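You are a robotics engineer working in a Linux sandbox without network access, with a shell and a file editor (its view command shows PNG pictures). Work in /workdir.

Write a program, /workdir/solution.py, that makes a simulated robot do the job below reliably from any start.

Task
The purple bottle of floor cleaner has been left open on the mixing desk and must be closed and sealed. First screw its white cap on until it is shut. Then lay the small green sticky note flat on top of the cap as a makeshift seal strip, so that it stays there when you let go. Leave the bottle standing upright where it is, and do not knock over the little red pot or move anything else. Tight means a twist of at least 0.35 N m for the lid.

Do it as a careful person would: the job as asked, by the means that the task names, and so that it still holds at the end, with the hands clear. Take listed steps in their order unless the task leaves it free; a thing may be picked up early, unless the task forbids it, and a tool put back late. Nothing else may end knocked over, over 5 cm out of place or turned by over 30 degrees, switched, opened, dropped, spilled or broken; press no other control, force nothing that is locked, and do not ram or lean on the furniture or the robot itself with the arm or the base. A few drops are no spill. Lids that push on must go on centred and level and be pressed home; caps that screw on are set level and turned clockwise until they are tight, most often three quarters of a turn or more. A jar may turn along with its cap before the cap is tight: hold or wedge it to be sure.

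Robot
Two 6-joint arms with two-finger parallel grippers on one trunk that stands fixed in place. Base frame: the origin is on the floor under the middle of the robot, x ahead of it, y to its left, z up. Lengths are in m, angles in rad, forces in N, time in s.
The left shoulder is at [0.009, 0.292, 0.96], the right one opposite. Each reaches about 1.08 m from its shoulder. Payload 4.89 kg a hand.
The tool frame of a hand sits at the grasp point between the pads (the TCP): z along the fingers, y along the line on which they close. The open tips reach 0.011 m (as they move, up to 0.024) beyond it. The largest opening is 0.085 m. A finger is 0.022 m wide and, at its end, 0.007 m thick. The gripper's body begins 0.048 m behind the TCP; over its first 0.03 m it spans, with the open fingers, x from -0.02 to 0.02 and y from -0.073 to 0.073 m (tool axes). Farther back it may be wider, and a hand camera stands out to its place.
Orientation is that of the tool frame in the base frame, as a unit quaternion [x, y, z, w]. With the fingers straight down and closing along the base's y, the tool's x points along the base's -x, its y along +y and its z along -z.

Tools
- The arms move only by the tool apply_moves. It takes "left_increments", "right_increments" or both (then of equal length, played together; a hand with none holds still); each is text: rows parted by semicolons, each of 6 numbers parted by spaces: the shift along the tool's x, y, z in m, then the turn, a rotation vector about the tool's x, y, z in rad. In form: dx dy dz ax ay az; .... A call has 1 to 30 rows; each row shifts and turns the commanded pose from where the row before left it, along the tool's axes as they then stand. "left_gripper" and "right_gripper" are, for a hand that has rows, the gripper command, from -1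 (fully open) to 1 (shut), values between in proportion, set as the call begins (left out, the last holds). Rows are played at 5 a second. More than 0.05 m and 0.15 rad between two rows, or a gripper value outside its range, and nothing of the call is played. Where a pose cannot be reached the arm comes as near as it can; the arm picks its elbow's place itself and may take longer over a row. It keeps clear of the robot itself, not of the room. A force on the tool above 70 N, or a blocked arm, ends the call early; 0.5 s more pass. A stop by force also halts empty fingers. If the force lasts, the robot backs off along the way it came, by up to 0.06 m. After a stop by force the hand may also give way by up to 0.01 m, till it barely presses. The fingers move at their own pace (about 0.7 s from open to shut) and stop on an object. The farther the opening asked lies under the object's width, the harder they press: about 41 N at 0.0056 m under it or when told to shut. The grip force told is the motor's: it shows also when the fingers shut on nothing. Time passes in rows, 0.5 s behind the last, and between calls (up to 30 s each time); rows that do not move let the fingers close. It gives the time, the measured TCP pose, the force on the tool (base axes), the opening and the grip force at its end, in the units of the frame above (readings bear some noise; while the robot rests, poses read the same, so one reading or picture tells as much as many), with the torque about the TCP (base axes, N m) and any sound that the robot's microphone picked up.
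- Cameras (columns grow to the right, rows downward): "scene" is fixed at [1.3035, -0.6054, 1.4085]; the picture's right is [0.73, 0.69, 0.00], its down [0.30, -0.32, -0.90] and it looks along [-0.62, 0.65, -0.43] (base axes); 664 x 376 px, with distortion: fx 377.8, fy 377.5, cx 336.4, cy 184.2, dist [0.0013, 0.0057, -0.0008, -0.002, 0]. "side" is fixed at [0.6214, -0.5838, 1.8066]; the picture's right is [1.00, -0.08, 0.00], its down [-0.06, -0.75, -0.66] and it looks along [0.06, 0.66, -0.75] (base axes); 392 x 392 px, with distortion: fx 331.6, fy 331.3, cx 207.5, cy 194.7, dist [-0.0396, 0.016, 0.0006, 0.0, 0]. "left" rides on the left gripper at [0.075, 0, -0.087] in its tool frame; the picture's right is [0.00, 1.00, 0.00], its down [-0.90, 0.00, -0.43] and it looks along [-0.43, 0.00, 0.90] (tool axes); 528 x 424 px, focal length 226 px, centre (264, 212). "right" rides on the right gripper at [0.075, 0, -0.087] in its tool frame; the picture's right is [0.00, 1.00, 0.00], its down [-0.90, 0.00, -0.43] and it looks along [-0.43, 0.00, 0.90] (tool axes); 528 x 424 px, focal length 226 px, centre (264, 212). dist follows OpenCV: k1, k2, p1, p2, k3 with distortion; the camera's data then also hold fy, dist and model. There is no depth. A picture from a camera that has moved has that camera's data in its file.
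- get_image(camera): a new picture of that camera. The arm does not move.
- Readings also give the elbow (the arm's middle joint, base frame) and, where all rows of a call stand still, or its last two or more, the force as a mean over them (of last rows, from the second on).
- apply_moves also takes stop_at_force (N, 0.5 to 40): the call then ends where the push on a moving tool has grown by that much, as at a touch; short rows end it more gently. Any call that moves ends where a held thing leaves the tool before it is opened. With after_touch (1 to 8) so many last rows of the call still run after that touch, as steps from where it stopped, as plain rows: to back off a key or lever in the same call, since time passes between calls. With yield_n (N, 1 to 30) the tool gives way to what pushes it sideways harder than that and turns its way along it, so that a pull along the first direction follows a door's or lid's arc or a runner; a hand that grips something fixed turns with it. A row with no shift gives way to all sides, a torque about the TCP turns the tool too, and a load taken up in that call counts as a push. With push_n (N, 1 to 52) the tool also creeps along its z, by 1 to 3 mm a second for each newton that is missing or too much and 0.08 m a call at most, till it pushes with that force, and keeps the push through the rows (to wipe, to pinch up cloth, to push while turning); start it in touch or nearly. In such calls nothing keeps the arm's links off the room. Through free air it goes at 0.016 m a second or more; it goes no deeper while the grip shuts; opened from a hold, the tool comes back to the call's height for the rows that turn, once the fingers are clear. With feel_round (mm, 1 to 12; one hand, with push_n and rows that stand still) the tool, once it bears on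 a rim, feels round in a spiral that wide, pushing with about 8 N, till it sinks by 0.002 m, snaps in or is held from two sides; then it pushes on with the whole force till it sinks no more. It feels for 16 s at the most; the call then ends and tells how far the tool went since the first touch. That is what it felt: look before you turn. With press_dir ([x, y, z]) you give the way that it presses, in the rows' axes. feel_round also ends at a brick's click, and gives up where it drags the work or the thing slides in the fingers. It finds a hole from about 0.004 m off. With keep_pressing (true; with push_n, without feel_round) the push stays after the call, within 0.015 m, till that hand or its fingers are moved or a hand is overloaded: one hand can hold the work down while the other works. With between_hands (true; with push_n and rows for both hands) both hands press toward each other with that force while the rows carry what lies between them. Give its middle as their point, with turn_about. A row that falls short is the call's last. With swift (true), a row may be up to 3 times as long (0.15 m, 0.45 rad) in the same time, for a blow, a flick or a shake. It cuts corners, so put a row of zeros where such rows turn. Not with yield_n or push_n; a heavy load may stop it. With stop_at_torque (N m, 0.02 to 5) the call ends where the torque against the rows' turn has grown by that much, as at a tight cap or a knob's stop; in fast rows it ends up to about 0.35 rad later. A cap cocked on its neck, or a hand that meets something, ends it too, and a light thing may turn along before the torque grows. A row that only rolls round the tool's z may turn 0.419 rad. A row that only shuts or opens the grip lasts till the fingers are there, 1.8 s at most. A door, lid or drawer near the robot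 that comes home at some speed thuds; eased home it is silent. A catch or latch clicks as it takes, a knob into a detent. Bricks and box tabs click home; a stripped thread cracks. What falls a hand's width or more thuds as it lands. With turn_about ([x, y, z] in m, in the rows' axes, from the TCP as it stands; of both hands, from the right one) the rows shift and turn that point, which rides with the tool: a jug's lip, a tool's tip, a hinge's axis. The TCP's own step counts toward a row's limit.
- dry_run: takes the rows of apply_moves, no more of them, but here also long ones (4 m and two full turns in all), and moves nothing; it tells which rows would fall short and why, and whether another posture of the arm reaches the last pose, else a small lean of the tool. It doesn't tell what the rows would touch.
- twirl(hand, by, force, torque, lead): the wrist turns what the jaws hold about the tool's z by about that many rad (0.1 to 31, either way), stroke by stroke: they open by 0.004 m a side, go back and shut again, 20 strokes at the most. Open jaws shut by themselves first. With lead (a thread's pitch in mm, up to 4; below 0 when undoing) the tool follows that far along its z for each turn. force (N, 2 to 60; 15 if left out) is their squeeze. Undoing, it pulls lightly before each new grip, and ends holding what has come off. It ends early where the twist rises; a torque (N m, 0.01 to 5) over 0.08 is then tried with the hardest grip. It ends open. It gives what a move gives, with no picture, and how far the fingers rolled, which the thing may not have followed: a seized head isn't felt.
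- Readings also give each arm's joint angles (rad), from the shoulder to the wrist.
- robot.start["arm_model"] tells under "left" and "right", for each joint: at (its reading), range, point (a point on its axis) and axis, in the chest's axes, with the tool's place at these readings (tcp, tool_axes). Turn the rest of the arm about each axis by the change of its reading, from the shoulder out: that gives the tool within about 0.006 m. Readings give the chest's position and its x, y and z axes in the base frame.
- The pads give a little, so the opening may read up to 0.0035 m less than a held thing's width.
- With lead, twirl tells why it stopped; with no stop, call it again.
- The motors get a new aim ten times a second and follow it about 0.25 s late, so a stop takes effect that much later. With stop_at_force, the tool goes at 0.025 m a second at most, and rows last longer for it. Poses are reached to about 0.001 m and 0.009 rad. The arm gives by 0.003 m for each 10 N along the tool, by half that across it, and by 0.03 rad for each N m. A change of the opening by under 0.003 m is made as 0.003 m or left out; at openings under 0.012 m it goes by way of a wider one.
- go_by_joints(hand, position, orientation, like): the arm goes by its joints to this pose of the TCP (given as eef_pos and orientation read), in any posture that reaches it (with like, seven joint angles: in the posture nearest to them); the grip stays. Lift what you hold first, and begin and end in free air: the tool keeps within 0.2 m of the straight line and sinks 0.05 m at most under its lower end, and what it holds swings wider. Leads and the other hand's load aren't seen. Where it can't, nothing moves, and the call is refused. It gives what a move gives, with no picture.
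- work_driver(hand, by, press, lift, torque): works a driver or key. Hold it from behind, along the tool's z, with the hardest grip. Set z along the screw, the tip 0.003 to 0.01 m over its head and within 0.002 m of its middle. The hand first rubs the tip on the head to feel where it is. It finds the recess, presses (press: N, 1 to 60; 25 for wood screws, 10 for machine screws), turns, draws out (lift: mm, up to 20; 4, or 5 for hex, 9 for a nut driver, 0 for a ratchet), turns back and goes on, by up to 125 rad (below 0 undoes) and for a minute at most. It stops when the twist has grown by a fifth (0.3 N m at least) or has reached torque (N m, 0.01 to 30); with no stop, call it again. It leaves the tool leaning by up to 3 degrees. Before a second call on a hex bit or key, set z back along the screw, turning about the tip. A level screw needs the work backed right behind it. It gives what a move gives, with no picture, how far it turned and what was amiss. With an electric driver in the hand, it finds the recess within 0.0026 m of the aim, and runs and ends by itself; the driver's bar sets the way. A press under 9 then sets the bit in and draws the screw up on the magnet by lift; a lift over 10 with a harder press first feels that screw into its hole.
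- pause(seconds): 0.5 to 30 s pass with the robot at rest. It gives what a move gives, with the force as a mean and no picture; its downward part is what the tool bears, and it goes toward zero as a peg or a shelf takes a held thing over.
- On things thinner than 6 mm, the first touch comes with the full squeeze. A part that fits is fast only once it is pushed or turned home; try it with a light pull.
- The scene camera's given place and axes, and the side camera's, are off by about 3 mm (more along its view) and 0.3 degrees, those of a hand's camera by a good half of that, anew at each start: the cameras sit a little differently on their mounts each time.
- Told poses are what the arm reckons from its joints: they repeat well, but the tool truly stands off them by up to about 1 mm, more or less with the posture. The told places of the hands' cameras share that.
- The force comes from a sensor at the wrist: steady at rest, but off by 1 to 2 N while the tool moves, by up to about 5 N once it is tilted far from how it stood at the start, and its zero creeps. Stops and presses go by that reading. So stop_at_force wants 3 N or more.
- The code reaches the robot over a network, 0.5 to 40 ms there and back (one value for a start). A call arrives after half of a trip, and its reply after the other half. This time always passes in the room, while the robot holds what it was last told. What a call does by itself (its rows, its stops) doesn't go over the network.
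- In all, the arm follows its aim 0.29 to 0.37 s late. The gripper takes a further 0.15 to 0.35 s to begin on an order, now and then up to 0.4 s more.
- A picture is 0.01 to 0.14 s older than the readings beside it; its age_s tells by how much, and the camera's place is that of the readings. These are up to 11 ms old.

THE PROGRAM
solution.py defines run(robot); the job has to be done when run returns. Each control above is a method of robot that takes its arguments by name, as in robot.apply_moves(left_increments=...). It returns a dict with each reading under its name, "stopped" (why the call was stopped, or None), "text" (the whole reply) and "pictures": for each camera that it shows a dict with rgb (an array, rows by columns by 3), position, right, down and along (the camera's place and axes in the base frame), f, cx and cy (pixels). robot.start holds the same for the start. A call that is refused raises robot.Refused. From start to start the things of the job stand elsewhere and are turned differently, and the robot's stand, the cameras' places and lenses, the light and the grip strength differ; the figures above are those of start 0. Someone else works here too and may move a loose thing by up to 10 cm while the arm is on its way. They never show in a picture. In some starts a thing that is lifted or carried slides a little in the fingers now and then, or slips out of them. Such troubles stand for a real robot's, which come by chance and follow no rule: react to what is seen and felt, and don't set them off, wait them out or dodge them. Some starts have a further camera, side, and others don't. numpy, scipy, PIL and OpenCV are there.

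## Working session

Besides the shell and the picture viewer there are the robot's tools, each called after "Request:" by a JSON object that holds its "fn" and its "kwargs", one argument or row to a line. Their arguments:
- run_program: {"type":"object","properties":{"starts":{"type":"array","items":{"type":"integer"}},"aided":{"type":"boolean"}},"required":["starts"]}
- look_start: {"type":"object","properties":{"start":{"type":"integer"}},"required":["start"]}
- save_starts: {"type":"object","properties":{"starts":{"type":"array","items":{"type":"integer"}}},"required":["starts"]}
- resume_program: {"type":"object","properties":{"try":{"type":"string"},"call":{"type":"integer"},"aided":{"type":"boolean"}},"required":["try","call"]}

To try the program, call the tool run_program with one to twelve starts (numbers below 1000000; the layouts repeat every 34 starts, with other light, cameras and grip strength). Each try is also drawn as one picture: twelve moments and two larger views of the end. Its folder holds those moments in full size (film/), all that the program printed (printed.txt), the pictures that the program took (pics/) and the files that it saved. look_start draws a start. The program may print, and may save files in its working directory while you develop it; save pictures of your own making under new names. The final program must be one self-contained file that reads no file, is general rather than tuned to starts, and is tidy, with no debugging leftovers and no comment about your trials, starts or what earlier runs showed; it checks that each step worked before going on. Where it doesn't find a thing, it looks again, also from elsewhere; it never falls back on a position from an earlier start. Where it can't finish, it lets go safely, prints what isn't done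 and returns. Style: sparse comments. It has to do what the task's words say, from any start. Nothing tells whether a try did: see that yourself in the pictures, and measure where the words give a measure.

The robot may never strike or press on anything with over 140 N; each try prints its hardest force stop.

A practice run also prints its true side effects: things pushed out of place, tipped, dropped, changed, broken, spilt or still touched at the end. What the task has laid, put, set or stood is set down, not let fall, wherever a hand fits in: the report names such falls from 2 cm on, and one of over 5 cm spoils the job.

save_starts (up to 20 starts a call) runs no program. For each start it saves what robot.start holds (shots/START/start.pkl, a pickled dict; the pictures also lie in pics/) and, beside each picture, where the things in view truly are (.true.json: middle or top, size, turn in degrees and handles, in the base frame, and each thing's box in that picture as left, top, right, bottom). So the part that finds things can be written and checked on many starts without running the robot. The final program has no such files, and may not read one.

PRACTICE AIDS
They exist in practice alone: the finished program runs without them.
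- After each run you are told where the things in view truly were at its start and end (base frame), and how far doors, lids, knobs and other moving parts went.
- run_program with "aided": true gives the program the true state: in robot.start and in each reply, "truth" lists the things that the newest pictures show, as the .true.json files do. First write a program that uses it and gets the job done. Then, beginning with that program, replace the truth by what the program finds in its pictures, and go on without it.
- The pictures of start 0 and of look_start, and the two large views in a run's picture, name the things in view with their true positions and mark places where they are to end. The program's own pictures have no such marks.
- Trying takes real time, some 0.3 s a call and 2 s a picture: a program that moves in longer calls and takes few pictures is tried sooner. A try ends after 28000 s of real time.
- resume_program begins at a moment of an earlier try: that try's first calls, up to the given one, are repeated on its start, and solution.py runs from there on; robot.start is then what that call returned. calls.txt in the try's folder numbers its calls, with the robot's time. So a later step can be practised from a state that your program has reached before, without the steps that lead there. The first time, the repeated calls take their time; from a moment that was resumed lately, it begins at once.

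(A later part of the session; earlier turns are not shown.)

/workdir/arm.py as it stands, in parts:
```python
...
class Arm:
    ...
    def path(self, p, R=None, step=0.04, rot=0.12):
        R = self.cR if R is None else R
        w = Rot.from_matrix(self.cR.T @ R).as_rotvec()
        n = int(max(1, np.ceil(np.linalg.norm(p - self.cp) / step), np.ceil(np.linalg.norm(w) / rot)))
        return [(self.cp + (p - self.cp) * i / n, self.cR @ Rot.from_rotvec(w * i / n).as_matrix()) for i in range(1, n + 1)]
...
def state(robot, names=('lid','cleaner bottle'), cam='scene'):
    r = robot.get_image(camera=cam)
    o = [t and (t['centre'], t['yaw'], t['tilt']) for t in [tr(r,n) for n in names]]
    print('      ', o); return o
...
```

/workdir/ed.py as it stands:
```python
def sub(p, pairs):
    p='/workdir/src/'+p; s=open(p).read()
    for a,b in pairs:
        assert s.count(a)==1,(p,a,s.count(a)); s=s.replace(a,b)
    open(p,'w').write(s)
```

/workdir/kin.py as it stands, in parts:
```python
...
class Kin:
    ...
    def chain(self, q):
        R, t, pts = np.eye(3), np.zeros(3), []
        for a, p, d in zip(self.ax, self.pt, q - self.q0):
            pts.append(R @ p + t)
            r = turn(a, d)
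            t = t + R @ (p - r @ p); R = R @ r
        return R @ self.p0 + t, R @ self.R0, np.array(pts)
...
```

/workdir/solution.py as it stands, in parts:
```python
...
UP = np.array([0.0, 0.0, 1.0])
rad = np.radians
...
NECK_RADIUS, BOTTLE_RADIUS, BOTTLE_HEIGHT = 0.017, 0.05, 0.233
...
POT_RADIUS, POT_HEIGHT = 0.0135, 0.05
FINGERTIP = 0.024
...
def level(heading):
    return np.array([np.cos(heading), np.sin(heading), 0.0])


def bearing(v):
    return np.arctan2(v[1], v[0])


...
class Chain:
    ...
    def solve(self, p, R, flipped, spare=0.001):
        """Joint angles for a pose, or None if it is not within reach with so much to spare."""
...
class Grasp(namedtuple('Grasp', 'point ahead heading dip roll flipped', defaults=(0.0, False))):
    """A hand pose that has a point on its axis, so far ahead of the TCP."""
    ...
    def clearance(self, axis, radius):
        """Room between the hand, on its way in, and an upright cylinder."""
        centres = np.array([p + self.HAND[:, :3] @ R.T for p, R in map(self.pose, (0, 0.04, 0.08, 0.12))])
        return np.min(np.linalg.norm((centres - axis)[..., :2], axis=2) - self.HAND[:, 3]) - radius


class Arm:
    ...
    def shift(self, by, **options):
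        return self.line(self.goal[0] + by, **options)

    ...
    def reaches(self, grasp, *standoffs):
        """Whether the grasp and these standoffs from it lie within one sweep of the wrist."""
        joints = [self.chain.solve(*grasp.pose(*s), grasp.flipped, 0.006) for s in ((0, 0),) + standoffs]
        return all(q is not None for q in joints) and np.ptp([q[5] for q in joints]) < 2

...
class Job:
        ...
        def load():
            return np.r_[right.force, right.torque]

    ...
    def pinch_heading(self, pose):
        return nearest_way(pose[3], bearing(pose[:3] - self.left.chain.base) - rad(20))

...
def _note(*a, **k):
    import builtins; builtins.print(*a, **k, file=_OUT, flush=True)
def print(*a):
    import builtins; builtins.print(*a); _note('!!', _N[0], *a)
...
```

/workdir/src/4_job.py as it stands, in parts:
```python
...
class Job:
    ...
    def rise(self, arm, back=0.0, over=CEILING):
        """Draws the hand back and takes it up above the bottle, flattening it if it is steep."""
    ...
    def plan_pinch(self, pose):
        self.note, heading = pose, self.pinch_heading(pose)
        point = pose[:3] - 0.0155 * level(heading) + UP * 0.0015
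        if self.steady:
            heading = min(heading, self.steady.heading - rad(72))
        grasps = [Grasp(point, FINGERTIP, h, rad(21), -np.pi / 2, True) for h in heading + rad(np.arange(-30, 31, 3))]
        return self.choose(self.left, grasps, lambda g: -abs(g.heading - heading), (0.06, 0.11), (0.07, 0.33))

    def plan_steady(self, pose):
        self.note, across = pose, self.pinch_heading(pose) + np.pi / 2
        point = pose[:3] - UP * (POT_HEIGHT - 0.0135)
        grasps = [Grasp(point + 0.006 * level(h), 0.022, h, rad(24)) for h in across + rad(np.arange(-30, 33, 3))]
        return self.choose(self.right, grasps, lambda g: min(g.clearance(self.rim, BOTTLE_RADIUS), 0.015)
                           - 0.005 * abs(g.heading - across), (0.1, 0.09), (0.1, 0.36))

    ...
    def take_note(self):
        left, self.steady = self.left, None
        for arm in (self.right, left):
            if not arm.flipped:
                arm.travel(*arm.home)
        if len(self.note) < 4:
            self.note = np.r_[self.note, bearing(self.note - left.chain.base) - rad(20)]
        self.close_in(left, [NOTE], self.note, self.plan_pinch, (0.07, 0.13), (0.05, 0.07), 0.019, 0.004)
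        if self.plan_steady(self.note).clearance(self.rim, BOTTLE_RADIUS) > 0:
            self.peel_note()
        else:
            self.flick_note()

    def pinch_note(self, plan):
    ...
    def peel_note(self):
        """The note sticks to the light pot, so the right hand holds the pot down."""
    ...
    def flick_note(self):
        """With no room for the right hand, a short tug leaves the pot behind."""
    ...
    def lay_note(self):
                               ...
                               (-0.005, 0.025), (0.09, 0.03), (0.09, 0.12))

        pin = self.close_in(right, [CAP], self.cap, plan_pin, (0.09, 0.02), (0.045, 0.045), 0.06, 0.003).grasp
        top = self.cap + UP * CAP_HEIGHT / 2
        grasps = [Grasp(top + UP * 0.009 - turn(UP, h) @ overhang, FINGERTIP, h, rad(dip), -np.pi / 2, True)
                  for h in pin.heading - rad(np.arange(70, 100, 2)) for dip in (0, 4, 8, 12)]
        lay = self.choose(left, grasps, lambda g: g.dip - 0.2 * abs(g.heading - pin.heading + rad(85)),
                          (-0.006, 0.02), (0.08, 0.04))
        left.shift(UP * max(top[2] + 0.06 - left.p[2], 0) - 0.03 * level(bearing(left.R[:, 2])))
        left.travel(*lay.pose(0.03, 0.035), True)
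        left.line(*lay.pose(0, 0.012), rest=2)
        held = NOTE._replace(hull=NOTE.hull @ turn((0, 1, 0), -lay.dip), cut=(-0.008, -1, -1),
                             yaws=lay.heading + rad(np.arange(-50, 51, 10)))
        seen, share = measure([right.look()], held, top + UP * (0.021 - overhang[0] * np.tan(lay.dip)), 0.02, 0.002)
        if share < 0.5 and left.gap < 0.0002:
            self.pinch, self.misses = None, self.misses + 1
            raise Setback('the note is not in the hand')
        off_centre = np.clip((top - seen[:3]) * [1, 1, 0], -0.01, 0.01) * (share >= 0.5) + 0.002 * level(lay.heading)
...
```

```bash
cd /workdir && cat src/2_vision.py; cat dev.py; cat rs.sh; cat mk.sh
```

```text
# Vision

def white(r, g, b):
    return np.minimum(np.minimum(r, g), b) / 255


def purple(r, g, b):
    return np.clip((np.minimum(r, b) - g - 2) / 45, 0, 1)


def green(r, g, b):
    return np.clip((g - np.maximum(r, b) - 4) / 16, 0, 1)


def paper(r, g, b):
    """Pale green, which strong light bleaches to white."""
    return np.clip((g - 60) / 160, 0, 1) * (0.8 + 0.3 * green(r, g, b))


# colour tells the thing from others, tone from its background; hull: the corners of its shape;
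# core: points inside it; halo: a radius that is outside it; yaws: the turns to try; cut: where its outline begins.
Thing = namedtuple('Thing', 'name colour tone hull core halo yaws cut', defaults=([0.0], (-1, -1, -1)))
CAP = Thing('cap', white, white, rings((CAP_RADIUS, -0.0115), (0.0193, 0.0105), (0.0183, 0.012)),
            rings((0.014, -0.006), (0.014, 0.009), n=6), 0.031)
LYING_CAP = CAP._replace(hull=CAP.hull[:, ::-1] + UP * (CAP_RADIUS - CAP_HEIGHT / 2), yaws=rad(np.arange(0, 180, 15)))
NECK = Thing('bottle', purple, purple, rings((NECK_RADIUS, -0.012), (NECK_RADIUS, 0.0)),
             rings((0.012, -0.004), (0.014, -0.025), (0.016, -0.06), n=6), 0.026, cut=(-1, -1, -0.0119))
NOTE = Thing('note', green, paper, grid((0, 0, 0), (1, 1, 0), 1) * [NOTE_LENGTH / 2, NOTE_WIDTH / 2, 0],
             rings((0.004, 0.0), (0.008, 0.0), (0.012, 0.0), n=6), 0.034, rad(np.arange(0, 180, 10)))


class View:
    def __init__(self, picture):
        self.rgb = np.asarray(picture['rgb'], np.float32)
        self.at = np.array(picture['position'])
        self.axes = np.array([picture[k] for k in ('right', 'down', 'along')])
        self.f = np.array([picture['f'], picture.get('fy', picture['f'])])
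        self.centre = np.array([picture['cx'], picture['cy']]) - 0.5
        self.dist = picture.get('dist')
        self.maps = {}

    def depth(self, points):
        return np.maximum((points - self.at) @ self.axes[2], 1e-3)

    def project(self, points):
        xy = np.clip((points - self.at) @ self.axes[:2].T / self.depth(points)[..., None], -1.6, 1.6)
        if self.dist is not None:
            k1, k2, p1, p2, k3 = self.dist
            x, y = xy[..., 0], xy[..., 1]
            r2 = x * x + y * y
            bulge = np.maximum(1 + r2 * (k1 + r2 * (k2 + r2 * k3)), 0.7)
            xy = np.stack([x * bulge + 2 * p1 * x * y + p2 * (r2 + 2 * x * x),
                           y * bulge + 2 * p2 * x * y + p1 * (r2 + 2 * y * y)], -1)
        return xy * self.f + self.centre

    def sample(self, pixels, colour=None):
        if colour and colour not in self.maps:
            self.maps[colour] = colour(*cv2.split(self.rgb))
        image = self.maps[colour] if colour else self.rgb
        parts = [cv2.remap(image, pixels[i:i + 30000].astype(np.float32), None, cv2.INTER_LINEAR)
                 for i in range(0, len(pixels), 30000)]
        return np.concatenate(parts)

    def around(self, places, offsets, colour):
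        return self.sample(self.project(places[:, None] + offsets), colour)

    def shows(self, thing, pose):
        return self.around(pose[None, :3], thing.core, thing.colour).mean() > 0.12

    def contrast(self, thing, places):
        """How well the thing would stand out from its surroundings at each place."""
        inside = self.around(places, thing.core, thing.colour)
        halo = rings((thing.halo, 0), n=16)[:, :2] * self.f / self.depth(places)[:, None, None]
        outside = self.sample(self.project(places)[:, None] + halo, thing.colour)
        return np.maximum(inside.mean(1) - outside.mean(1) - 0.5 * (inside.std(1) + outside.std(1)), 0)

    def hollow(self, centre, normal):
        """Whether this end of the cap shows a bright ring round a darker, unevenly lit inside."""
        side = cross(normal, unit(self.at - centre))
        around = rings((1, 0), n=24)[:, :2] @ [unit(side), unit(cross(normal, side))]
        radii = np.array([0.005, 0.01, 0.0145, 0.017, 0.018, 0.019])
        shade = self.sample(self.project(centre + radii[:, None, None] * around), white)
        return np.mean(shade[2] < 0.9 * shade[3:].max(0)) > 0.35 and shade[:2].std() > 0.05 * shade[:2].mean()

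    def outline(self, thing, pose, n=80):
        """Points of the thing that lie on its outline, and the outward normals in the picture."""
        pixels = self.project(posed(thing.hull, pose))
        order = cv2.convexHull(pixels.astype(np.float32), returnPoints=False).ravel()
        order = np.r_[order, order[0]]
        sides = np.diff(pixels[order], axis=0)
        lengths = np.linalg.norm(sides, axis=1)
        run = np.r_[0, np.cumsum(lengths)]
        at = (np.arange(n) + 0.5) / n * run[-1]
        points = np.column_stack([np.interp(at, run, c) for c in thing.hull[order].T])
        side = np.searchsorted(run, at) - 1
        normals = sides[side, ::-1] * [1, -1] / lengths[side, None]
        kept = np.all(points > thing.cut, axis=1)
        points, normals = points[kept], normals[kept]
        if thing is NECK and self.at[2] > pose[2] + 0.02:
            near = bearing(self.at - pose[:3]) + np.linspace(-1.1, 1.1, n // 4)
            arc = NECK_RADIUS * np.array([level(a) for a in near])
            along = np.gradient(self.project(posed(arc, pose)), axis=0)
            points = np.vstack([points, arc])
            normals = np.vstack([normals, [unit([v[1], -v[0]]) for v in along]])
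        return points, normals

    def edge(self, thing, pixels, normals):
        """At each pixel: the colour change, its strength as the thing's edge, and the rise in tone."""
        def at(shift, colour=None):
            return self.sample(pixels + normals * shift, colour)

        inner, outer = at(-1.2), at(1.2)
        change = np.linalg.norm(inner - outer, axis=2)
        behind = (at(-2, thing.tone) + at(-4.5, thing.tone)) / 2 - at(2.5, thing.tone)
        return change, change / (np.linalg.norm(inner + outer, axis=2) + 120) * np.clip(behind / 0.2, 0, 1), behind

    def support(self, thing, pose, shifts):
        """How well the outline lies on edges, for each shift of the pose."""
        points, normals = self.outline(thing, pose, 48)
        _, strength, rise = self.edge(thing, self.project(posed(points, pose) + shifts[:, None]), normals)
        return (np.tanh(strength / 0.15) * (0.5 + 0.5 * np.clip(rise / 0.6, 0, 1))).mean(1)

    def snap(self, thing, pixels, normals, reach):
        """Offset and strength of the best edge along each normal."""
        offsets = np.arange(-reach, reach + 0.1, 0.25)
        change, strength, _ = self.edge(thing, pixels[:, None] + normals[:, None] * offsets[:, None], normals[:, None])
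        best = np.argmax(strength * (1 - 0.6 * (offsets / reach) ** 2), axis=1)
        weights = (np.abs(offsets - offsets[best, None]) < 1.6) * change ** 4 + 1e-9
        return (weights * offsets).sum(1) / weights.sum(1), strength[np.arange(len(best)), best]


def posed(points, pose):
    return points @ turn(UP, pose[3]).T + pose[:3]


def search(views, thing, places, seen_by):
    """The place where the thing stands out best, and its contrast in each view."""
    places = places[sum(view.around(places, thing.core[6], thing.colour)[:, 0] > 0.3 for view in views) >= seen_by]
    if not len(places):
        return None, np.zeros(len(views))
    contrasts = np.array([view.contrast(thing, places) for view in views])
    scores = np.sqrt(contrasts).sum(0) * (1 + (np.sum(contrasts > 0.2, axis=0) >= 2))
    best = np.argmax(scores)
    peak = (scores >= 0.97 * scores[best]) & (np.linalg.norm(places - places[best], axis=1) < 0.02)
    return places[peak].mean(0).astype(float), contrasts[:, best]


def spot(views, shapes, places):
    """The thing's rough place if two views agree on it and one shows its outline, else None."""
    for _ in range(4):
        place, contrasts = search(views, shapes[0], places, 2)
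        if np.sum(contrasts > 0.2) < 2:
            break
        if shapes[0] is NECK or any(recognise([views[i]], shapes, place, 0.01, 0.003)[2] > 0.7
                                    for i in np.flatnonzero(contrasts > 0.2)):
            return place
        places = places[np.linalg.norm((places - place)[:, :2], axis=1) > 0.025]
    return None


def layer(height, spread):
    return grid((0.75, 0, height), (0.5, 0.9, spread), 0.006)


def measure(views, thing, guess, span, height_sd):
    """Fits the outline near a guess; gives x, y, z, yaw and the share of the outline that lies on edges."""
    guess = np.r_[guess[:3], 0.0]
    shifts = grid(np.zeros(3), (span, span, 2 * height_sd), 0.002)
    for view in views:
        shifts = shifts[view.around(guess[:3] + shifts, thing.core[::2], thing.tone).mean(1) > 0.2]
        if not len(shifts):
            return guess, 0.0
    poses = [guess + [0, 0, 0, yaw] for yaw in thing.yaws]
    scores = np.array([np.mean([view.support(thing, pose, shifts) for view in views], axis=0) for pose in poses])
    scores -= 0.02 * ((shifts / [span / 2, span / 2, height_sd]) ** 2).sum(1)
    i, j = np.unravel_index(np.argmax(scores), scores.shape)
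    pose = poses[i] + np.r_[shifts[j], 0]
    stiffness = np.diag(1 / np.array([0.02, 0.02, height_sd, 0.5]) ** 2)
    for reach in (4, 3, 3, 2.5, 2.5):
        lhs, rhs = stiffness.copy(), stiffness[2] * (guess[2] - pose[2])
        shares = []
        for view in views:
            points, normals = view.outline(thing, pose)
            pixels = view.project(posed(points, pose))
            offsets, strength = view.snap(thing, pixels, normals, reach)
            slopes = np.column_stack([((view.project(posed(points, pose + d)) - pixels) * normals).sum(1) / 1e-4
                                      for d in np.eye(4) * 1e-4])
            clear = np.clip(strength / 0.12, 0, 1)
            weights = clear / (1 + (3 * offsets / reach) ** 2) / 8
            lhs += slopes.T @ (slopes * weights[:, None])
            rhs += slopes.T @ (offsets * weights)
            shares.append(np.mean(clear * (np.abs(offsets) < 1.2)) * view.shows(thing, pose))
        pose += np.linalg.solve(lhs, rhs)
    return pose, min(shares)


def recognise(views, shapes, guess, span, height_sd):
    """The shape that fits best, the first one if in doubt, with its pose and share."""
    fits = [(shape, *measure(views, shape, guess, span, height_sd)) for shape in shapes]
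    return max(fits, key=lambda fit: fit[2] + 0.04 * (fit[0] is shapes[0]))




# ---- development hooks
import pickle, time
np.set_printoptions(precision=1, suppress=True, linewidth=200)
_LOG, _TRUTH, _OUT, _STATE, _N = [], {}, open('dev.txt', 'w'), [], [0, 0.0]
_NAMES = {'cap': ('lid', 0), 'lying': ('lid', -0.008), 'bottle': ('cleaner bottle', 0.109), 'note': ('sticky note', 0)}
def _note(*a, **k):
    import builtins; builtins.print(*a, **k, file=_OUT, flush=True)
def print(*a):
    import builtins; builtins.print(*a); _note('!!', _N[0], *a)
class _Proxy:
    def __init__(s, robot):
        s._r = robot; s.start = robot.start; s.Refused = robot.Refused; s._keep(robot.start)
    def _keep(s, r):
        for t in r.get('truth') or []: _TRUTH[t['name']] = t
        _N[1] = r.get('time_s', _N[1]); return r
    def __getattr__(s, k):
        f = getattr(s._r, k)
        def g(**kw):
            _N[0] += 1; r = s._keep(f(**kw))
            if r.get('stopped'): _note('      stop', _N[0], r['stopped'][:90])
            if r.get('heard'): _note('      heard', _N[0], r['heard'])
            return r
        return g
def _true(thing):
    n, dz = _NAMES[thing.name]; t = _TRUTH.get(n)
    return t and (np.array(t['centre']) + UP * dz, t['yaw'], t['tilt'])
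_vi = View.__init__
def _vinit(s, p): _vi(s, p); s.pic = p
View.__init__ = _vinit
_measure, _spot = measure, spot
def measure(views, thing, guess, *a):
    pose, share = _measure(views, thing, guess, *a); t = _true(thing)
    if len(_N) > 2: return pose, share
    if thing is LYING_CAP: thing = thing._replace(name='lying'); _note(f'      lying q{share:.2f} yaw {np.degrees(pose[3]):.0f}', end='')
    u = level(bearing(views[-1].axes[2])); M = np.array([u, cross(UP, u), UP]); b = _TRUTH.get('cleaner bottle')
    _note(f'   {len(_LOG)} c{_N[0]} {thing.name}{len(views)} q{share:.2f}', (f'err {M @ (pose[:3] - t[0]) * 1000} tilt {t[2]}' + (f' yaw {np.degrees(wrap(2 * (pose[3] - rad(t[1])))) / 2:.0f}' if thing.name == 'note' else f' y{t[1]:.0f} b{b and b["yaw"]}')) if t else (pose[:3] * 1000).round(1))
    _LOG.append(('measure', [v.pic for v in views], thing.name, np.array(guess), a, t, pose, share)); return pose, share
def spot(views, shapes, places):
    _N.append(1); p = _spot(views, shapes, places); _N.pop(); thing = shapes[0]; t = _true(thing)
    _note(f'   {len(_LOG)} c{_N[0]} spot {thing.name}{len(views)}', None if p is None else (p - t[0]) * 1000 if t else p * 1000)
    _LOG.append(('spot', [v.pic for v in views], thing.name, places.mean(0), None, t, p)); return p
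def _wrap(name):
    f = getattr(Job, name)
    def g(j, *a):
        _note(f'> {name} c{_N[0]} t{_N[1]:.0f}', 'Lgap %.1f Rgap %.1f' % (j.left.gap * 1000, j.right.gap * 1000), 'FL', j.left.force, 'FR', j.right.force)
        _STATE.append((name, _N[0], {k: (tuple(v) if isinstance(v, Grasp) else v) for k, v in vars(j).items() if k not in ('robot', 'left', 'right') and not callable(v)}))
        return f(j, *a)
    setattr(Job, name, g)
for _k in ('hold_bottle put_cap_on find_cap lay_cap_over tip_cap pinch_note seat_cap screw_cap clamp_bottle leave_cap release_bottle take_note peel_note flick_note lay_note pin_note').split(): _wrap(_k)
def _resume(robot, folder, step):
    st = pickle.load(open(f'/workdir/runs/{folder}/state.pkl', 'rb')); now = robot.pause(seconds=0.5)
    robot.start = st['start']; j = Job(robot); j.left.update(now)
    for k, v in [e for e in st['steps'] if e[:2] == step][0][2].items(): setattr(j, k, Grasp(*v) if isinstance(v, tuple) else v)
    return j
_run = run
def run(robot):
    try: _run(_Proxy(robot))
    finally:
        pickle.dump(_LOG, open('log.pkl', 'wb')); pickle.dump({'start': dict(robot.start), 'steps': _STATE}, open('state.pkl', 'wb'))
#!/bin/sh
# usage: rs.sh folder step call 'python code using j'
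cd /workdir; ./mk.sh dev
cat >> solution.py <<X

def _run(robot):
    j = _resume(robot, '$1', ('$2', $3)); _N[0] += $3
    L, A = j.left, j.right
    def show(tag, cam='scene'):
        robot.get_image(camera=cam); _note('##', tag, [(n, t['centre'], t['yaw'], t['tilt']) for n, t in _TRUTH.items() if n in ('lid', 'sticky note', 'earplug pot')], 'gaps %.1f %.1f' % (L.gap * 1000, A.gap * 1000), L.force, A.force)
    def after(obj, name, cam='scene'):
        f = getattr(obj, name)
        def g(*a, **k): r = f(*a, **k); show(name, cam); return r
        setattr(obj, name, g)
    try:
        exec("""$4""", {**globals(), **locals()})
    except Setback as e: print('Setback', e)
X
#!/bin/sh
cd /workdir; cat src/[1-4]_*.py > solution.py; [ "$1" = dev ] && cat dev.py >> solution.py; python -m py_compile solution.py
```

```bash
cd /workdir && ls runs/035_start61 runs/035_start61/pics | head -80; sed -n 176,192p runs/035_start61/calls.txt | cut -c1-330; for s in 36 40 44 45 46 47 49 50 51 52 66; do echo == $s; grep -A6 "pinch_note" runs/035_start$s/dev.txt | cut -c1-130; done
```

```text
runs/035_start61:
calls.txt
dev.txt
film
film.png
log.pkl
pics
printed.txt
solution.py
state.pkl

runs/035_start61/pics:
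000_left.json
000_left.png
000_right.json
000_right.png
000_scene.json
000_scene.png
000_side.json
000_side.png
004_left.json
004_left.png
007_left.json
007_left.png
011_right.json
011_right.png
016_left.json
016_left.png
018_left.json
018_left.png
031_right.json
031_right.png
034_right.json
034_right.png
041_right.json
041_right.png
044_right.json
044_right.png
053_right.json
053_right.png
058_right.json
058_right.png
064_right.json
064_right.png
077_right.json
077_right.png
089_right.json
089_right.png
102_right.json
102_right.png
114_right.json
114_right.png
127_right.json
127_right.png
139_right.json
139_right.png
151_right.json
151_right.png
165_right.json
165_right.png
176_right.json
176_right.png
200_left.json
200_left.png
202_left.json
202_left.png
208_right.json
208_right.png
210_right.json
210_right.png
214_left.json
214_left.png
217_left.json
217_left.png
231_right.json
231_right.png
233_right.json
233_right.png
239_right.json
239_right.png
176 286.9 s apply_moves
177 288.4 s apply_moves
178 289.9 s apply_moves
179 289.9 s get_image
180 291.4 s apply_moves
181 291.4 s get_image
182 292.8 s apply_moves
183 293.9 s apply_moves
184 295.2 s apply_moves
185 297.1 s apply_moves
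186 298.2 s apply_moves
187 299.5 s apply_moves
188 301.0 s apply_moves
189 303.5 s apply_moves
190 310.3 s apply_moves
191 316.0 s apply_moves
192 317.3 s apply_moves
== 36
> pinch_note c252 t434 Lgap 19.2 Rgap 28.0 FL [-1.8  3.6 -1.4] FR [-1.6 -3.7 -0.6]
   36 c256 note2 q1.00 err [-1.1  0.4  2.7] tilt 0 yaw -0
      fixed [ 0.5 -0.   2.1]
> lay_note c264 t450 Lgap 0.3 Rgap 44.8 FL [-1.8  2.7 -2.4] FR [-1.5 -3.3 -1.2]
   37 c268 cap1 q0.99 err [-2.  -0.   1.5] tilt 0 y40 b31.0
   38 c270 cap2 q0.99 err [-1.3 -0.   1.2] tilt 0 y40 b31.0
   39 c275 note1 q0.92 err [-2.2  0.1  1.6] tilt 5 yaw -1
== 40
> pinch_note c154 t244 Lgap 18.7 Rgap 60.5 FL [1.8 1.4 0.4] FR [0.1 0.3 0.6]
   22 c158 note2 q1.00 err [-4.  -0.3  1.8] tilt 0 yaw 0
> lay_note c165 t258 Lgap 0.5 Rgap 60.5 FL [1.4 0.9 0.8] FR [0.1 0.1 0.3]
   23 c169 cap1 q1.00 err [-5.4  2.2  3.7] tilt 0 y57 b131.0
   24 c171 cap2 q1.00 err [-5.2  2.2  3.6] tilt 0 y57 b131.0
   25 c176 note1 q0.90 err [-3.8  1.4  1.4] tilt 13 yaw 0
> pin_note c177 t275 Lgap 0.5 Rgap 60.5 FL [0.5 1.7 2. ] FR [-5.  -2.  -1.1]
== 44
> pinch_note c150 t230 Lgap 19.2 Rgap 27.9 FL [-0.6 -1.8 -0. ] FR [-0.7  0.4  1.4]
   23 c154 note2 q0.99 err [-6.5 -0.4  4.6] tilt 0 yaw 0
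      fixed [-0.6  1.2  2.1]
> lay_note c162 t245 Lgap 0.4 Rgap 44.9 FL [ 0.  -1.7  0.5] FR [-0.7  0.4  0.7]
   24 c166 cap1 q1.00 err [-0.2 -1.1  1. ] tilt 0 y61 b-45.0
   25 c168 cap2 q1.00 err [ 0.1 -1.   1. ] tilt 0 y61 b-45.0
   26 c173 note1 q0.94 err [ 1.1 -1.6  0.1] tilt 13 yaw -1
== 45
> pinch_note c159 t243 Lgap 19.2 Rgap 28.0 FL [ 3.4 -1.5  5.2] FR [-1.9 -1.3 -0.8]
   24 c163 note2 q0.98 err [-3.   1.5  0.6] tilt 0 yaw 0
      fixed [ 1.5  1.1 -0.5]
      stop 165 stopped in row 5 (left hand): the force on the tool changed by as much as was asked (hand 
> lay_note c171 t258 Lgap 0.3 Rgap 44.8 FL [ 3.9 -1.8  4.5] FR [-1.6 -0.8 -1.6]
   25 c176 cap1 q0.99 err [-2.6 -0.8  1.9] tilt 0 y54 b-70.0
   26 c178 cap2 q0.99 err [-2.4 -0.8  2.1] tilt 0 y54 b-70.0
== 46
> pinch_note c160 t260 Lgap 19.2 Rgap 28.1 FL [ 2.4  3.2 -3.9] FR [-3.2 -0.3 -0.1]
   24 c164 note2 q1.00 err [-7.7  0.   1.2] tilt 0 yaw 0
      fixed [-0.3  1.5 -1.9]
> lay_note c172 t276 Lgap 0.4 Rgap 44.8 FL [ 2.   3.4 -3.8] FR [-2.7 -0.8 -0.2]
   25 c176 cap1 q0.99 err [1.4 1.7 0.1] tilt 0 y57 b-61.0
   26 c178 cap2 q0.98 err [ 1.7  1.5 -0.2] tilt 0 y57 b-61.0
   27 c183 note1 q0.96 err [1.8 0.8 0.7] tilt 13 yaw -0
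== 47
> pinch_note c201 t324 Lgap 18.9 Rgap 27.9 FL [-2.8 -1.  -1.9] FR [ 1.7 -1.7  2.2]
   36 c205 note2 q0.98 err [-3.8 -0.7  0.5] tilt 0 yaw 0
      fixed [-0.4 -0.6 -1.7]
> lay_note c213 t340 Lgap 0.4 Rgap 44.9 FL [-3.1 -1.3 -1.6] FR [ 1.5 -1.8  1.9]
   37 c217 cap1 q0.99 err [-0.4 -0.7  3.5] tilt 0 y75 b51.0
   38 c219 cap2 q1.00 err [ 0.1 -0.7  3.2] tilt 0 y75 b51.0
   39 c224 note1 q0.72 err [ 3.1 -1.8  0.2] tilt 13 yaw -1
== 49
> pinch_note c164 t271 Lgap 19.4 Rgap 28.1 FL [-0.1  0.5  3. ] FR [-2.4  0.7  3.6]
   25 c168 note2 q1.00 err [-3.5  0.3  2.5] tilt 0 yaw -0
      fixed [0.3 0.4 1. ]
> lay_note c176 t286 Lgap 0.4 Rgap 44.8 FL [ 0.  -0.3  3. ] FR [-2.4  1.5  3.1]
   26 c180 cap1 q0.98 err [-0.9 -2.1 -0.1] tilt 0 y54 b-152.0
   27 c182 cap2 q0.97 err [-0.3 -2.  -0.4] tilt 0 y54 b-152.0
   28 c187 note1 q0.84 err [-1.1 -1.6  0.8] tilt 9 yaw -1
== 50
> pinch_note c175 t274 Lgap 18.9 Rgap 28.2 FL [-2.4 -0.1  0.5] FR [ 2.2 -5.7  0.5]
   26 c179 note2 q0.98 err [-6.4  0.1  2.4] tilt 0 yaw -0
      fixed [ 0.2  0.2 -0.7]
> lay_note c187 t289 Lgap 0.3 Rgap 44.8 FL [-1.8  0.1 -0.1] FR [ 2.9 -4.9  0. ]
   27 c191 cap1 q1.00 err [-0.4  0.5  2.7] tilt 0 y33 b9.0
   28 c193 cap2 q0.99 err [0.2 0.5 2.1] tilt 0 y33 b9.0
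   29 c198 note1 q1.00 err [ 1.2 -0.1  0.3] tilt 13 yaw -1
== 51
> pinch_note c154 t251 Lgap 18.7 Rgap 28.1 FL [-0.4 -1.1  4.3] FR [0.7 0.9 1.1]
   23 c158 note2 q0.99 err [-2.4 -0.9  2.3] tilt 0 yaw 0
      fixed [-0.8 -0.3  1.2]
> lay_note c166 t267 Lgap 0.5 Rgap 44.7 FL [ 0.  -1.1  3.9] FR [0.2 0.1 0.9]
   24 c170 cap1 q1.00 err [-0.1 -0.4  0.3] tilt 0 y69 b-32.0
   25 c172 cap2 q1.00 err [ 0.5 -0.4 -0. ] tilt 0 y69 b-32.0
   26 c177 note1 q0.84 err [ 1.2 -1.3 -0.9] tilt 13 yaw -0
== 52
> pinch_note c176 t276 Lgap 19.2 Rgap 28.1 FL [0.7 1.  1.1] FR [ 2.3  0.6 -0.2]
   24 c180 note2 q1.00 err [2.3 1.6 1.8] tilt 0 yaw 0
      fixed [1.3 0.7 3. ]
> lay_note c188 t291 Lgap 0.5 Rgap 44.9 FL [0.8 0.7 0.7] FR [ 2.4  0.7 -0.3]
   25 c192 cap1 q1.00 err [-1.4 -1.6 -1.6] tilt 0 y71 b154.0
   26 c194 cap2 q1.00 err [-1.2 -1.6 -1.7] tilt 0 y71 b154.0
   27 c199 note1 q0.95 err [-1.6 -1.2  1.1] tilt 13 yaw -1
== 66
> pinch_note c160 t269 Lgap 18.9 Rgap 27.9 FL [ 1.3 -0.1  0.9] FR [-1.2 -0.4  0.4]
   24 c164 note2 q0.94 err [0.8 0.  2.2] tilt 0 yaw -0
      fixed [-0.1  0.2  2.7]
> lay_note c172 t284 Lgap 0.3 Rgap 45.0 FL [ 1.6 -0.2  0.4] FR [-0.2 -0.2 -0.3]
   25 c176 cap1 q0.97 err [-1.3  1.5  1.7] tilt 0 y45 b-12.0
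   26 c178 cap2 q0.97 err [-1.1  1.4  1.6] tilt 0 y45 b-12.0
   27 c183 note1 q0.71 err [-0.5  1.   0.4] tilt 13 yaw -1
```

```bash
cd /workdir && ls runs/035_start61/film; python - <<'E'
import pickle,sys
sys.path.insert(0,'.')
import solution as S, numpy as np
st=pickle.load(open('runs/035_start61/state.pkl','rb'))
for n,c,d in st['steps']:
    if n in('pinch_note','lay_note'):
        print(n,c,{k:(v if not isinstance(v,tuple) else [np.round(x,3) if i<2 else np.degrees(x) for i,x in enumerate(v[:5])]) for k,v in d.items() if k in('note','steady','pinch','rim')})
E
ls runs/035_start61/pics | sed -n 48,64p
```

```text
00_0s.png
01_23s.png
02_62s.png
03_84s.png
04_106s.png
05_132s.png
06_188s.png
07_235s.png
08_291s.png
09_365s.png
10_513s.png
11_571s.png
pinch_note 177 {'rim': array([ 0.5, -0.5,  1.1]), 'note': array([ 0.5, -0.4,  0.9,  1.6]), 'steady': [array([ 0.6, -0.4,  0.9]), np.float64(0.022), np.float64(-27.245510679359576), np.float64(24.000000000000004), np.float64(0.0)], 'pinch': None}
lay_note 189 {'rim': array([ 0.5, -0.5,  1.1]), 'note': array([ 0.6, -0.4,  0.9,  1.6]), 'steady': [array([ 0.6, -0.4,  0.9]), np.float64(0.022), np.float64(-27.245510679359576), np.float64(24.000000000000004), np.float64(0.0)], 'pinch': [array([ 0.6, -0.4,  0.9]), np.float64(0.024), np.float64(-75.24551067935957), np.float64(21.0), np.float64(-90.0)]}
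pinch_note 223 {'rim': array([ 0.5, -0.5,  1.1]), 'note': array([ 0.5, -0.4,  0.9,  1.6]), 'steady': [array([ 0.6, -0.4,  0.9]), np.float64(0.022), np.float64(-24.4823766369303), np.float64(24.000000000000004), np.float64(0.0)], 'pinch': None}
lay_note 235 {'rim': array([ 0.5, -0.5,  1.1]), 'note': array([ 0.6, -0.4,  0.9,  1.5]), 'steady': [array([ 0.6, -0.4,  0.9]), np.float64(0.022), np.float64(-24.4823766369303), np.float64(24.000000000000004), np.float64(0.0)], 'pinch': [array([ 0.6, -0.4,  0.9]), np.float64(0.024), np.float64(-75.4823766369303), np.float64(21.0), np.float64(-90.0)]}
pinch_note 269 {'rim': array([ 0.5, -0.5,  1.1]), 'note': array([ 0.5, -0.4,  0.9,  1.6]), 'steady': [array([ 0.6, -0.4,  0.9]), np.float64(0.022), np.float64(-25.042429204250794), np.float64(24.000000000000004), np.float64(0.0)], 'pinch': None}
lay_note 281 {'rim': array([ 0.5, -0.5,  1.1]), 'note': array([ 0.6, -0.4,  0.9,  1.5]), 'steady': [array([ 0.6, -0.4,  0.9]), np.float64(0.022), np.float64(-25.042429204250794), np.float64(24.000000000000004), np.float64(0.0)], 'pinch': [array([ 0.6, -0.4,  0.9]), np.float64(0.024), np.float64(-76.0424292042508), np.float64(21.0), np.float64(-90.0)]}
pinch_note 315 {'rim': array([ 0.5, -0.5,  1.1]), 'note': array([ 0.5, -0.4,  0.9,  1.5]), 'steady': [array([ 0.6, -0.4,  0.9]), np.float64(0.022), np.float64(-25.365421850246072), np.float64(24.000000000000004), np.float64(0.0)], 'pinch': None}
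lay_note 327 {'rim': array([ 0.5, -0.5,  1.1]), 'note': array([ 0.6, -0.4,  0.9,  1.5]), 'steady': [array([ 0.6, -0.4,  0.9]), np.float64(0.022), np.float64(-25.365421850246072), np.float64(24.000000000000004), np.float64(0.0)], 'pinch': [array([ 0.6, -0.4,  0.9]), np.float64(0.024), np.float64(-76.36542185024607), np.float64(21.0), np.float64(-90.0)]}
165_right.png
176_right.json
176_right.png
200_left.json
200_left.png
202_left.json
202_left.png
208_right.json
208_right.png
210_right.json
210_right.png
214_left.json
214_left.png
217_left.json
217_left.png
231_right.json
231_right.png
```

View /workdir/runs/035_start61/pics/217_left.png

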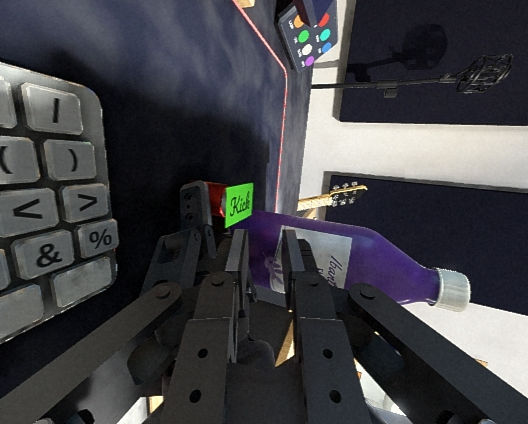

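```bash
cd /workdir && cat > t14.py <<'E'
import pickle,sys
import solution as S, numpy as np
from solution import *
st=pickle.load(open('runs/035_start61/state.pkl','rb'))
class R: start=st['start']; Refused=Exception
j=Job(R)
for n,c,d in st['steps']:
    if n=='pinch_note':
        for k,v in d.items(): setattr(j,k,Grasp(*v) if isinstance(v,tuple) else v)
        break
print(j.rim,j.note, np.degrees(j.left.chain.limits))
pose=j.note; point=pose[:3]-0.0155*level(j.pinch_heading(pose))+UP*.0015
for h in range(-120,-50,5):
    g=Grasp(point,FINGERTIP,rad(h),rad(21),-np.pi/2,True)
    print(h,[None if q is None else np.degrees(q).round() for q in (j.left.chain.solve(*g.pose(*s),True,0.006) for s in ((0,0),(0.06,0.11),(0.07,0.33)))])
point = pose[:3] - UP * (POT_HEIGHT - 0.0135)
for h in range(-40,40,5):
    g=Grasp(point + 0.006 * level(rad(h)), 0.022, rad(h), rad(24))
    print(h, round(g.clearance(j.rim,BOTTLE_RADIUS)*1000), j.right.reaches(g,(0.1, 0.09), (0.1, 0.36)))
E
cd /workdir && python t14.py; grep -n "stop" runs/035_start61/dev.txt | head -0; cat mock.py
```

```text
[ 0.5 -0.5  1.1] [ 0.5 -0.4  0.9  1.6] [[-170.  170.]
 [ -95.  112.]
 [   2.  164.]
 [ -66.  273.]
 [-170.  170.]
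 [-175.  175.]]
-120 [None, None, None]
-115 [None, None, None]
-110 [None, None, None]
-105 [None, None, None]
-100 [None, None, None]
-95 [array([ 37.,  71.,  22., -33., -37.,  60.]), array([ 32.,  60.,  30., -41., -34.,  55.]), None]
-90 [array([ 37.,  65.,  34., -23., -42.,  65.]), array([ 33.,  53.,  41., -30., -39.,  62.]), None]
-85 [array([ 39.,  61.,  42., -16., -47.,  69.]), array([ 35.,  49.,  49., -23., -44.,  67.]), None]
-80 [array([ 40.,  58.,  47., -11., -53.,  73.]), array([ 36.,  45.,  55., -18., -50.,  71.]), None]
-75 [array([ 41.,  56.,  52.,  -7., -59.,  77.]), array([ 38.,  43.,  60., -14., -56.,  75.]), array([ 38.,  45.,  23., -48., -56.,  75.])]
-70 [array([ 43.,  54.,  54.,  -5., -65.,  80.]), array([ 40.,  41.,  63., -11., -63.,  78.]), array([ 40.,  41.,  29., -44., -62.,  78.])]
-65 [array([ 45.,  53.,  56.,  -3., -71.,  82.]), array([ 43.,  39.,  65.,  -8., -69.,  82.]), array([ 42.,  39.,  33., -41., -69.,  81.])]
-60 [array([ 46.,  53.,  57.,  -2., -77.,  85.]), array([ 45.,  39.,  66.,  -7., -76.,  85.]), array([ 45.,  38.,  34., -39., -76.,  84.])]
-55 [array([ 48.,  53.,  57.,  -1., -84.,  88.]), array([ 48.,  39.,  66.,  -7., -83.,  87.]), array([ 47.,  38.,  34., -39., -83.,  87.])]
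-40 32 True
-35 28 True
-30 21 True
-25 13 True
-20 5 False
-15 -2 False
-10 -10 False
-5 -17 False
0 -23 False
5 -29 False
10 -33 False
15 -42 False
20 -52 False
25 -63 False
30 -66 True
35 -64 True
"""kinematic mock: python mock.py layouts reps [move]"""
import pickle,sys,re,traceback,builtins
from reach import truth
from multiprocessing import Pool
SRC=''.join(open(f'src/{f}').read() for f in ['1_head.py','2_vision.py','3_arm.py','4_job.py'])
def one(arg):
    s,seed,move=arg
    import numpy as np
    out=[]; G={'_TRUTH':{'lid':{'centre':np.zeros(3),'tilt':0}},'_note':lambda *a,**k:None,'_true':lambda t:None,'print':lambda *a:out.append(' '.join(map(str,a)))}
    exec(SRC,G); H={}
    exec(SRC.replace('spare=0.001','spare=0.0002').replace('< 0.12 + 15','< 0.03 + 15'),H)
    globals().update({k:G[k] for k in 'UP rad level bearing Rotation CAP LYING_CAP NECK NOTE Grasp'.split()})
    rng=np.random.default_rng(seed*100+s); st=pickle.load(open(f'shots/{s}/start.pkl','rb')); T=truth(s)
    W={'bottle':np.array(T['cleaner bottle']['centre'])+UP*.109,'cap':np.array(T['lid']['centre']),'note':np.array(T['sticky note']['centre'])}
    yaw=rad(T['sticky note']['yaw']); S={'held':None,'turned':0,'note':None,'lying':False,'upside':False}
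    if move:
        for k in move.split(','):
            if k=='upside': S['upside']=True; continue
            for _ in range(100):
                p=W[k]+level(rng.uniform(0,7))*rng.uniform(0.03,0.1)
                if all(np.linalg.norm((p-W[o])[:2])>0.085 for o in W if o!=k) and np.hypot(p[0],p[1])<1.06: W[k]=p; break
    pot=W['note'].copy()
    class Rob:
        class Refused(Exception): pass
        start=st
        def __init__(r):
            r.ch={a:H['Chain'](st,a) for a in('left','right')}; r.r=dict(st); r.n=0; r.minc={}
        def pose(r,a): return np.array(r.r[a+'_eef_pos']),Rotation.from_quat(r.r[a+'_orientation']).as_matrix()
        def set(r,a,p,R,q):
            r.r[a+'_eef_pos']=p; r.r[a+'_orientation']=Rotation.from_matrix(R).as_quat(); r.r[a+'_joint angles']=np.insert(q,2,0)
            if a=='right' and S['held'] is not None and not S.get('on'): W['cap']=p+R@S['held']
            if a=='right' and S.get('tip') and (p+.024*R[:,2])[2]<0.874 and R[2,2]<-0.52: S['lying']=False; S['tip']=0; S['ang']=np.degrees(np.arccos(abs(R[:,2]@level(S['lyaw']))))
            if a=='left' and S['note'] is not None: W['note']=p+R@S['note']
            c=p+Grasp.HAND[:,:3]@R.T; b=W['bottle']
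            for name,d in (('bottle',np.maximum(np.linalg.norm((c-b)[:,:2],axis=1)-np.interp(b[2]-c[:,2],[0.02,0.06],[0.017,0.045]),c[:,2]-b[2]-0.02)-Grasp.HAND[:,3]),
                           ('desk',c[6:,2]-Grasp.HAND[6:,3]-0.826),('pot',np.maximum(np.linalg.norm((c-pot)[:,:2],axis=1)-0.014,c[:,2]-0.894)-Grasp.HAND[:,3])):
                if name!='desk' and np.linalg.norm((p-(b if name=='bottle' else pot))[:2])<0.06: d=d[6:]
                key=a[0]+name
                if d.min()<r.minc.get(key,(1,))[0]: r.minc[key]=(d.min(),[f.name for f in traceback.extract_stack() if f.filename=='<string>'][-4:-1])
        def go_by_joints(r,hand,position,orientation,like):
            R=Rotation.from_quat(orientation).as_matrix(); r.set(hand,np.array(position),R,np.delete(like,2)); return dict(r.r)
        def apply_moves(r,**k):
            r.n+=1; a='left' if 'left_increments' in k else 'right'; p,R=r.pose(a); q=np.delete(r.r[a+'_joint angles'],2); ch=r.ch[a]; extra={}
            if a+'_gripper' in k:
                gap=0.0425*(1-k[a+'_gripper']); tip=p+0.01*R[:,2]; w=0
                if a=='left' and np.linalg.norm(p-W['bottle']+UP*.036)<0.03: w=0.064
                if a=='right' and np.linalg.norm(tip-W['cap']-UP*.005)<0.015:
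                    w=0.039
                    if gap<w: S['held']=R.T@(W['cap']-p); S['R']=R
                if a=='right' and gap>0.04 and S['held'] is not None:
                    S['held']=None
                    if np.linalg.norm(W['cap']-W['bottle'])<0.02: S['on']=True; W['cap']=W['bottle']+UP*(0.009-0.0005*S['turned'])
                    else:
                        W['cap'][2]=0.853
                        if S['upside'] and np.abs(R[2,0]-S['R'][2,0])>0.5: S['upside']=False; S['lying']=True; S['lyaw']=bearing(R[:,2])
                if a=='right' and gap<0.01 and S['lying']: S['tip']=1
                if a=='right' and np.linalg.norm(tip-pot+UP*.036)<0.025: w=0.0275
                if a=='left' and gap<0.003 and np.linalg.norm(tip-W['note'])<0.04: w=0.0004; S['note']=R.T@(W['note']-p)
                if a=='left' and gap>0.005 and S['note'] is not None:
                    S['note']=None
                    if np.linalg.norm(W['note']-W['cap'])<0.04: W['note'][2]=W['cap'][2]+0.012
                r.r[a+'_finger_gap']=max(gap,w); r.r[a+'_gripper_force']=30*(gap<w)
            for row in k[a+'_increments'].split(';'):
                v=np.array(row.split(),float)
                if np.linalg.norm(v[:3])>0.0501 or np.linalg.norm(v[3:])>0.1501: raise r.Refused('row too long')
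                R0=R; p=p+R@v[:3]; R=R@Rotation.from_rotvec(v[3:]).as_matrix()
                q1=ch.solve(p,R,q[4]*ch.q0[4]<0)
                if q1 is None or np.abs(q1-q).max()>1.0:
                    extra[a+' hand out of reach']=1; out.append(f'OOR {a} q{q.round(2)} {None if q1 is None else q1.round(2)} '+str([f.name for f in traceback.extract_stack() if f.filename=='<string>'][-5:-1])); break
                q=q1; r.set(a,p,R,q)
                if a=='right' and S['held'] is not None and S.get('on'): S['turned']-=G['wrap'](bearing(R[:,2])-bearing(R0[:,2]))
                if 'stop_at_force' in k and a=='right' and S['held'] is not None and not S.get('on') and np.linalg.norm((W['cap']-W['bottle'])[:2])<0.02 and W['cap'][2]<W['bottle'][2]+0.011: break
            r.r['right_ft_torque']=np.array([0,0,0.7*(S['turned']>rad(260) and S['held'] is not None)])
            return {**r.r,**extra,'stopped':None}
        def get_image(r,camera):
            if camera not in('left','right'): return {'pictures':{camera:st['pictures'][camera]}}
            p,R=r.pose(camera)
            return {'pictures':{camera:dict(rgb=np.zeros((424,528,3),np.uint8),position=p+R@[.075,0,-.087],right=R[:,1],down=R@[-.9,0,-.43],along=R@[-.43,0,.9],f=226+(camera=='right'),cx=264,cy=212)}}
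    bias=dict(zip((False,True),rng.uniform(-.005,.005,2)))
    def meas(views,thing,guess,span,sd):
        p=W[thing.name]; px=views[-1].project(p[None])[0]
        ok=np.linalg.norm((p-guess[:3])[:2],np.inf)<span+0.003 and 5<px[0]<523 and 5<px[1]<419
        if thing.name=='cap' and (thing is LYING_CAP)!=S['lying']: ok=False
        return (np.r_[p+bias[views[-1].f[0]==227]*(0.6+0.4*rng.random())*(level(bearing(views[-1].axes[2]))-0.4*UP)+rng.normal(0,1,3)*.0007,S.get('lyaw',0) if thing.name=='cap' else yaw+rng.normal(0,.02)],0.9) if ok else (np.r_[guess[:3],0],0.1)
    G['measure']=meas; G['spot']=lambda views,shapes,places:W[shapes[0].name]+rng.normal(0,1,3)*[.006,.006,.004]
    G['search']=lambda *a:(W['bottle'],None); G['View'].hollow=lambda v,c,n:S['upside'] or S['lying'] and rng.random()<.5
    G['View'].shows=lambda *a:True
    r=Rob(); SB=G['Setback']
    def init(e,m): Exception.__init__(e,m+' @'+'/'.join([f.name for f in traceback.extract_stack() if f.filename=='<string>'][-4:]))
    SB.__init__=init
    G['run'](r)
    if S.get('ang',90)<60: out.append('tip angle %.0f'%S['ang'])
    bad=[o for o in dict.fromkeys(out) if 'is tight and' not in o]
    col={k:(round(v[0]*1000),v[1]) for k,v in r.minc.items() if v[0]<-0.004}
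    return s,seed,r.n,any('is tight and' in o for o in out),bad,col,{k:(v[:2]*1000).round().tolist() for k,v in (('b',W['bottle']),('n',pot))}
if __name__=='__main__':
    L=range(34) if sys.argv[1]=='all' else map(int,sys.argv[1].split(',')); mv=sys.argv[3] if len(sys.argv)>3 else ''
    res=Pool().map(one,[(s,k,mv) for s in L for k in range(int(sys.argv[2]))],1)
    seen=set()
    for s,seed,n,ok,bad,col,pos in res:
        key=(s,ok,tuple(bad[:1]),tuple(col))
        if (bad or col) and key not in seen and len(seen)<9: seen.add(key); print(s,seed,'OK' if ok else 'FAIL',[b[:190] for b in bad[:2]],col or '',pos if mv else '')
    print(sum(r[3] for r in res),'of',len(res),'clean',sum(not(r[4] or r[5]) for r in res),'calls',max(r[2] for r in res))
```

```bash
cd /workdir && python - <<'E'
from ed import sub
sub('4_job.py',[
("""        point = pose[:3] - 0.0155 * level(heading) + UP * 0.0015
        if self.steady:
            heading = min(heading, self.steady.heading - rad(72))
""","""        point = pose[:3] - 0.0155 * level(heading) + UP * 0.0015
        if self.steady:
            heading = min(heading, self.steady.heading - rad(72))
"""),
("""lambda g: -abs(g.heading - heading), (0.06, 0.11), (0.07, 0.33))""",
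 """lambda g: -abs(g.heading - heading),
                           (0.06, 0.11), (0.07, 0.14 if self.steady else 0.33))"""),
("""        if self.plan_steady(self.note).clearance(self.rim, BOTTLE_RADIUS) > 0:
            self.peel_note()
        else:
            self.flick_note()
""","""        self.steady = self.plan_steady(self.note)
        apart = self.steady.heading - self.plan_pinch(self.note).heading; _note('      apart', np.degrees(apart))
        if self.steady.clearance(self.rim, BOTTLE_RADIUS) > 0 and apart > rad(58) and self.misses < 2:
            self.peel_note()
        else:
            self.steady = None
            self.flick_note()
"""),
("""        left.shift(UP * max(top[2] + 0.06 - left.p[2], 0) - 0.03 * level(bearing(left.R[:, 2])))
""","""        self.rise(left, over=0.08)
"""),
])
E
sed -i "s/'_note':lambda \*a,\*\*k:None/'_note':lambda *a,**k:(AP.append(round(a[1])) if 'apart' in a[0] else None)/; s/    out=\[\]; G=/    AP=[]; out=[]; G=/; s/    if S.get('ang',90)<60/    if AP and min(AP)<66: out.append('apart %s'%AP)\n    if S.get('ang',90)<60/" mock.py; sed -i 's/len(seen)<9/len(seen)<16/' mock.py; time python mock.py all 2; python - <<'E'
import pickle,glob,numpy as np
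import solution
for f in sorted(glob.glob('/workdir/runs/03[1-5]_*/state.pkl')):
    st=pickle.load(open(f,'rb'))
    for n,c,d in st['steps']:
        if n=='lay_note' and d.get('steady') and d.get('pinch'): print(f.split('/')[3], round(np.degrees(d['steady'][2]-d['pinch'][2])),end='; ')
E
```

```text
68 of 68 clean 68 calls 263
031_start0 90; 031_start1 93; 031_start11 72; 031_start14 90; 031_start3 90; 031_start5 90; 031_start7 90; 031_start8 90; 031_start9 72; 035_start36 90; 035_start44 90; 035_start45 72; 035_start46 90; 035_start47 90; 035_start49 90; 035_start50 93; 035_start51 90; 035_start52 90; 035_start61 48; 035_start61 51; 035_start61 51; 035_start61 51; 035_start66 90; 
real	0m32.864s
user	1m1.052s
sys	0m1.145s
```

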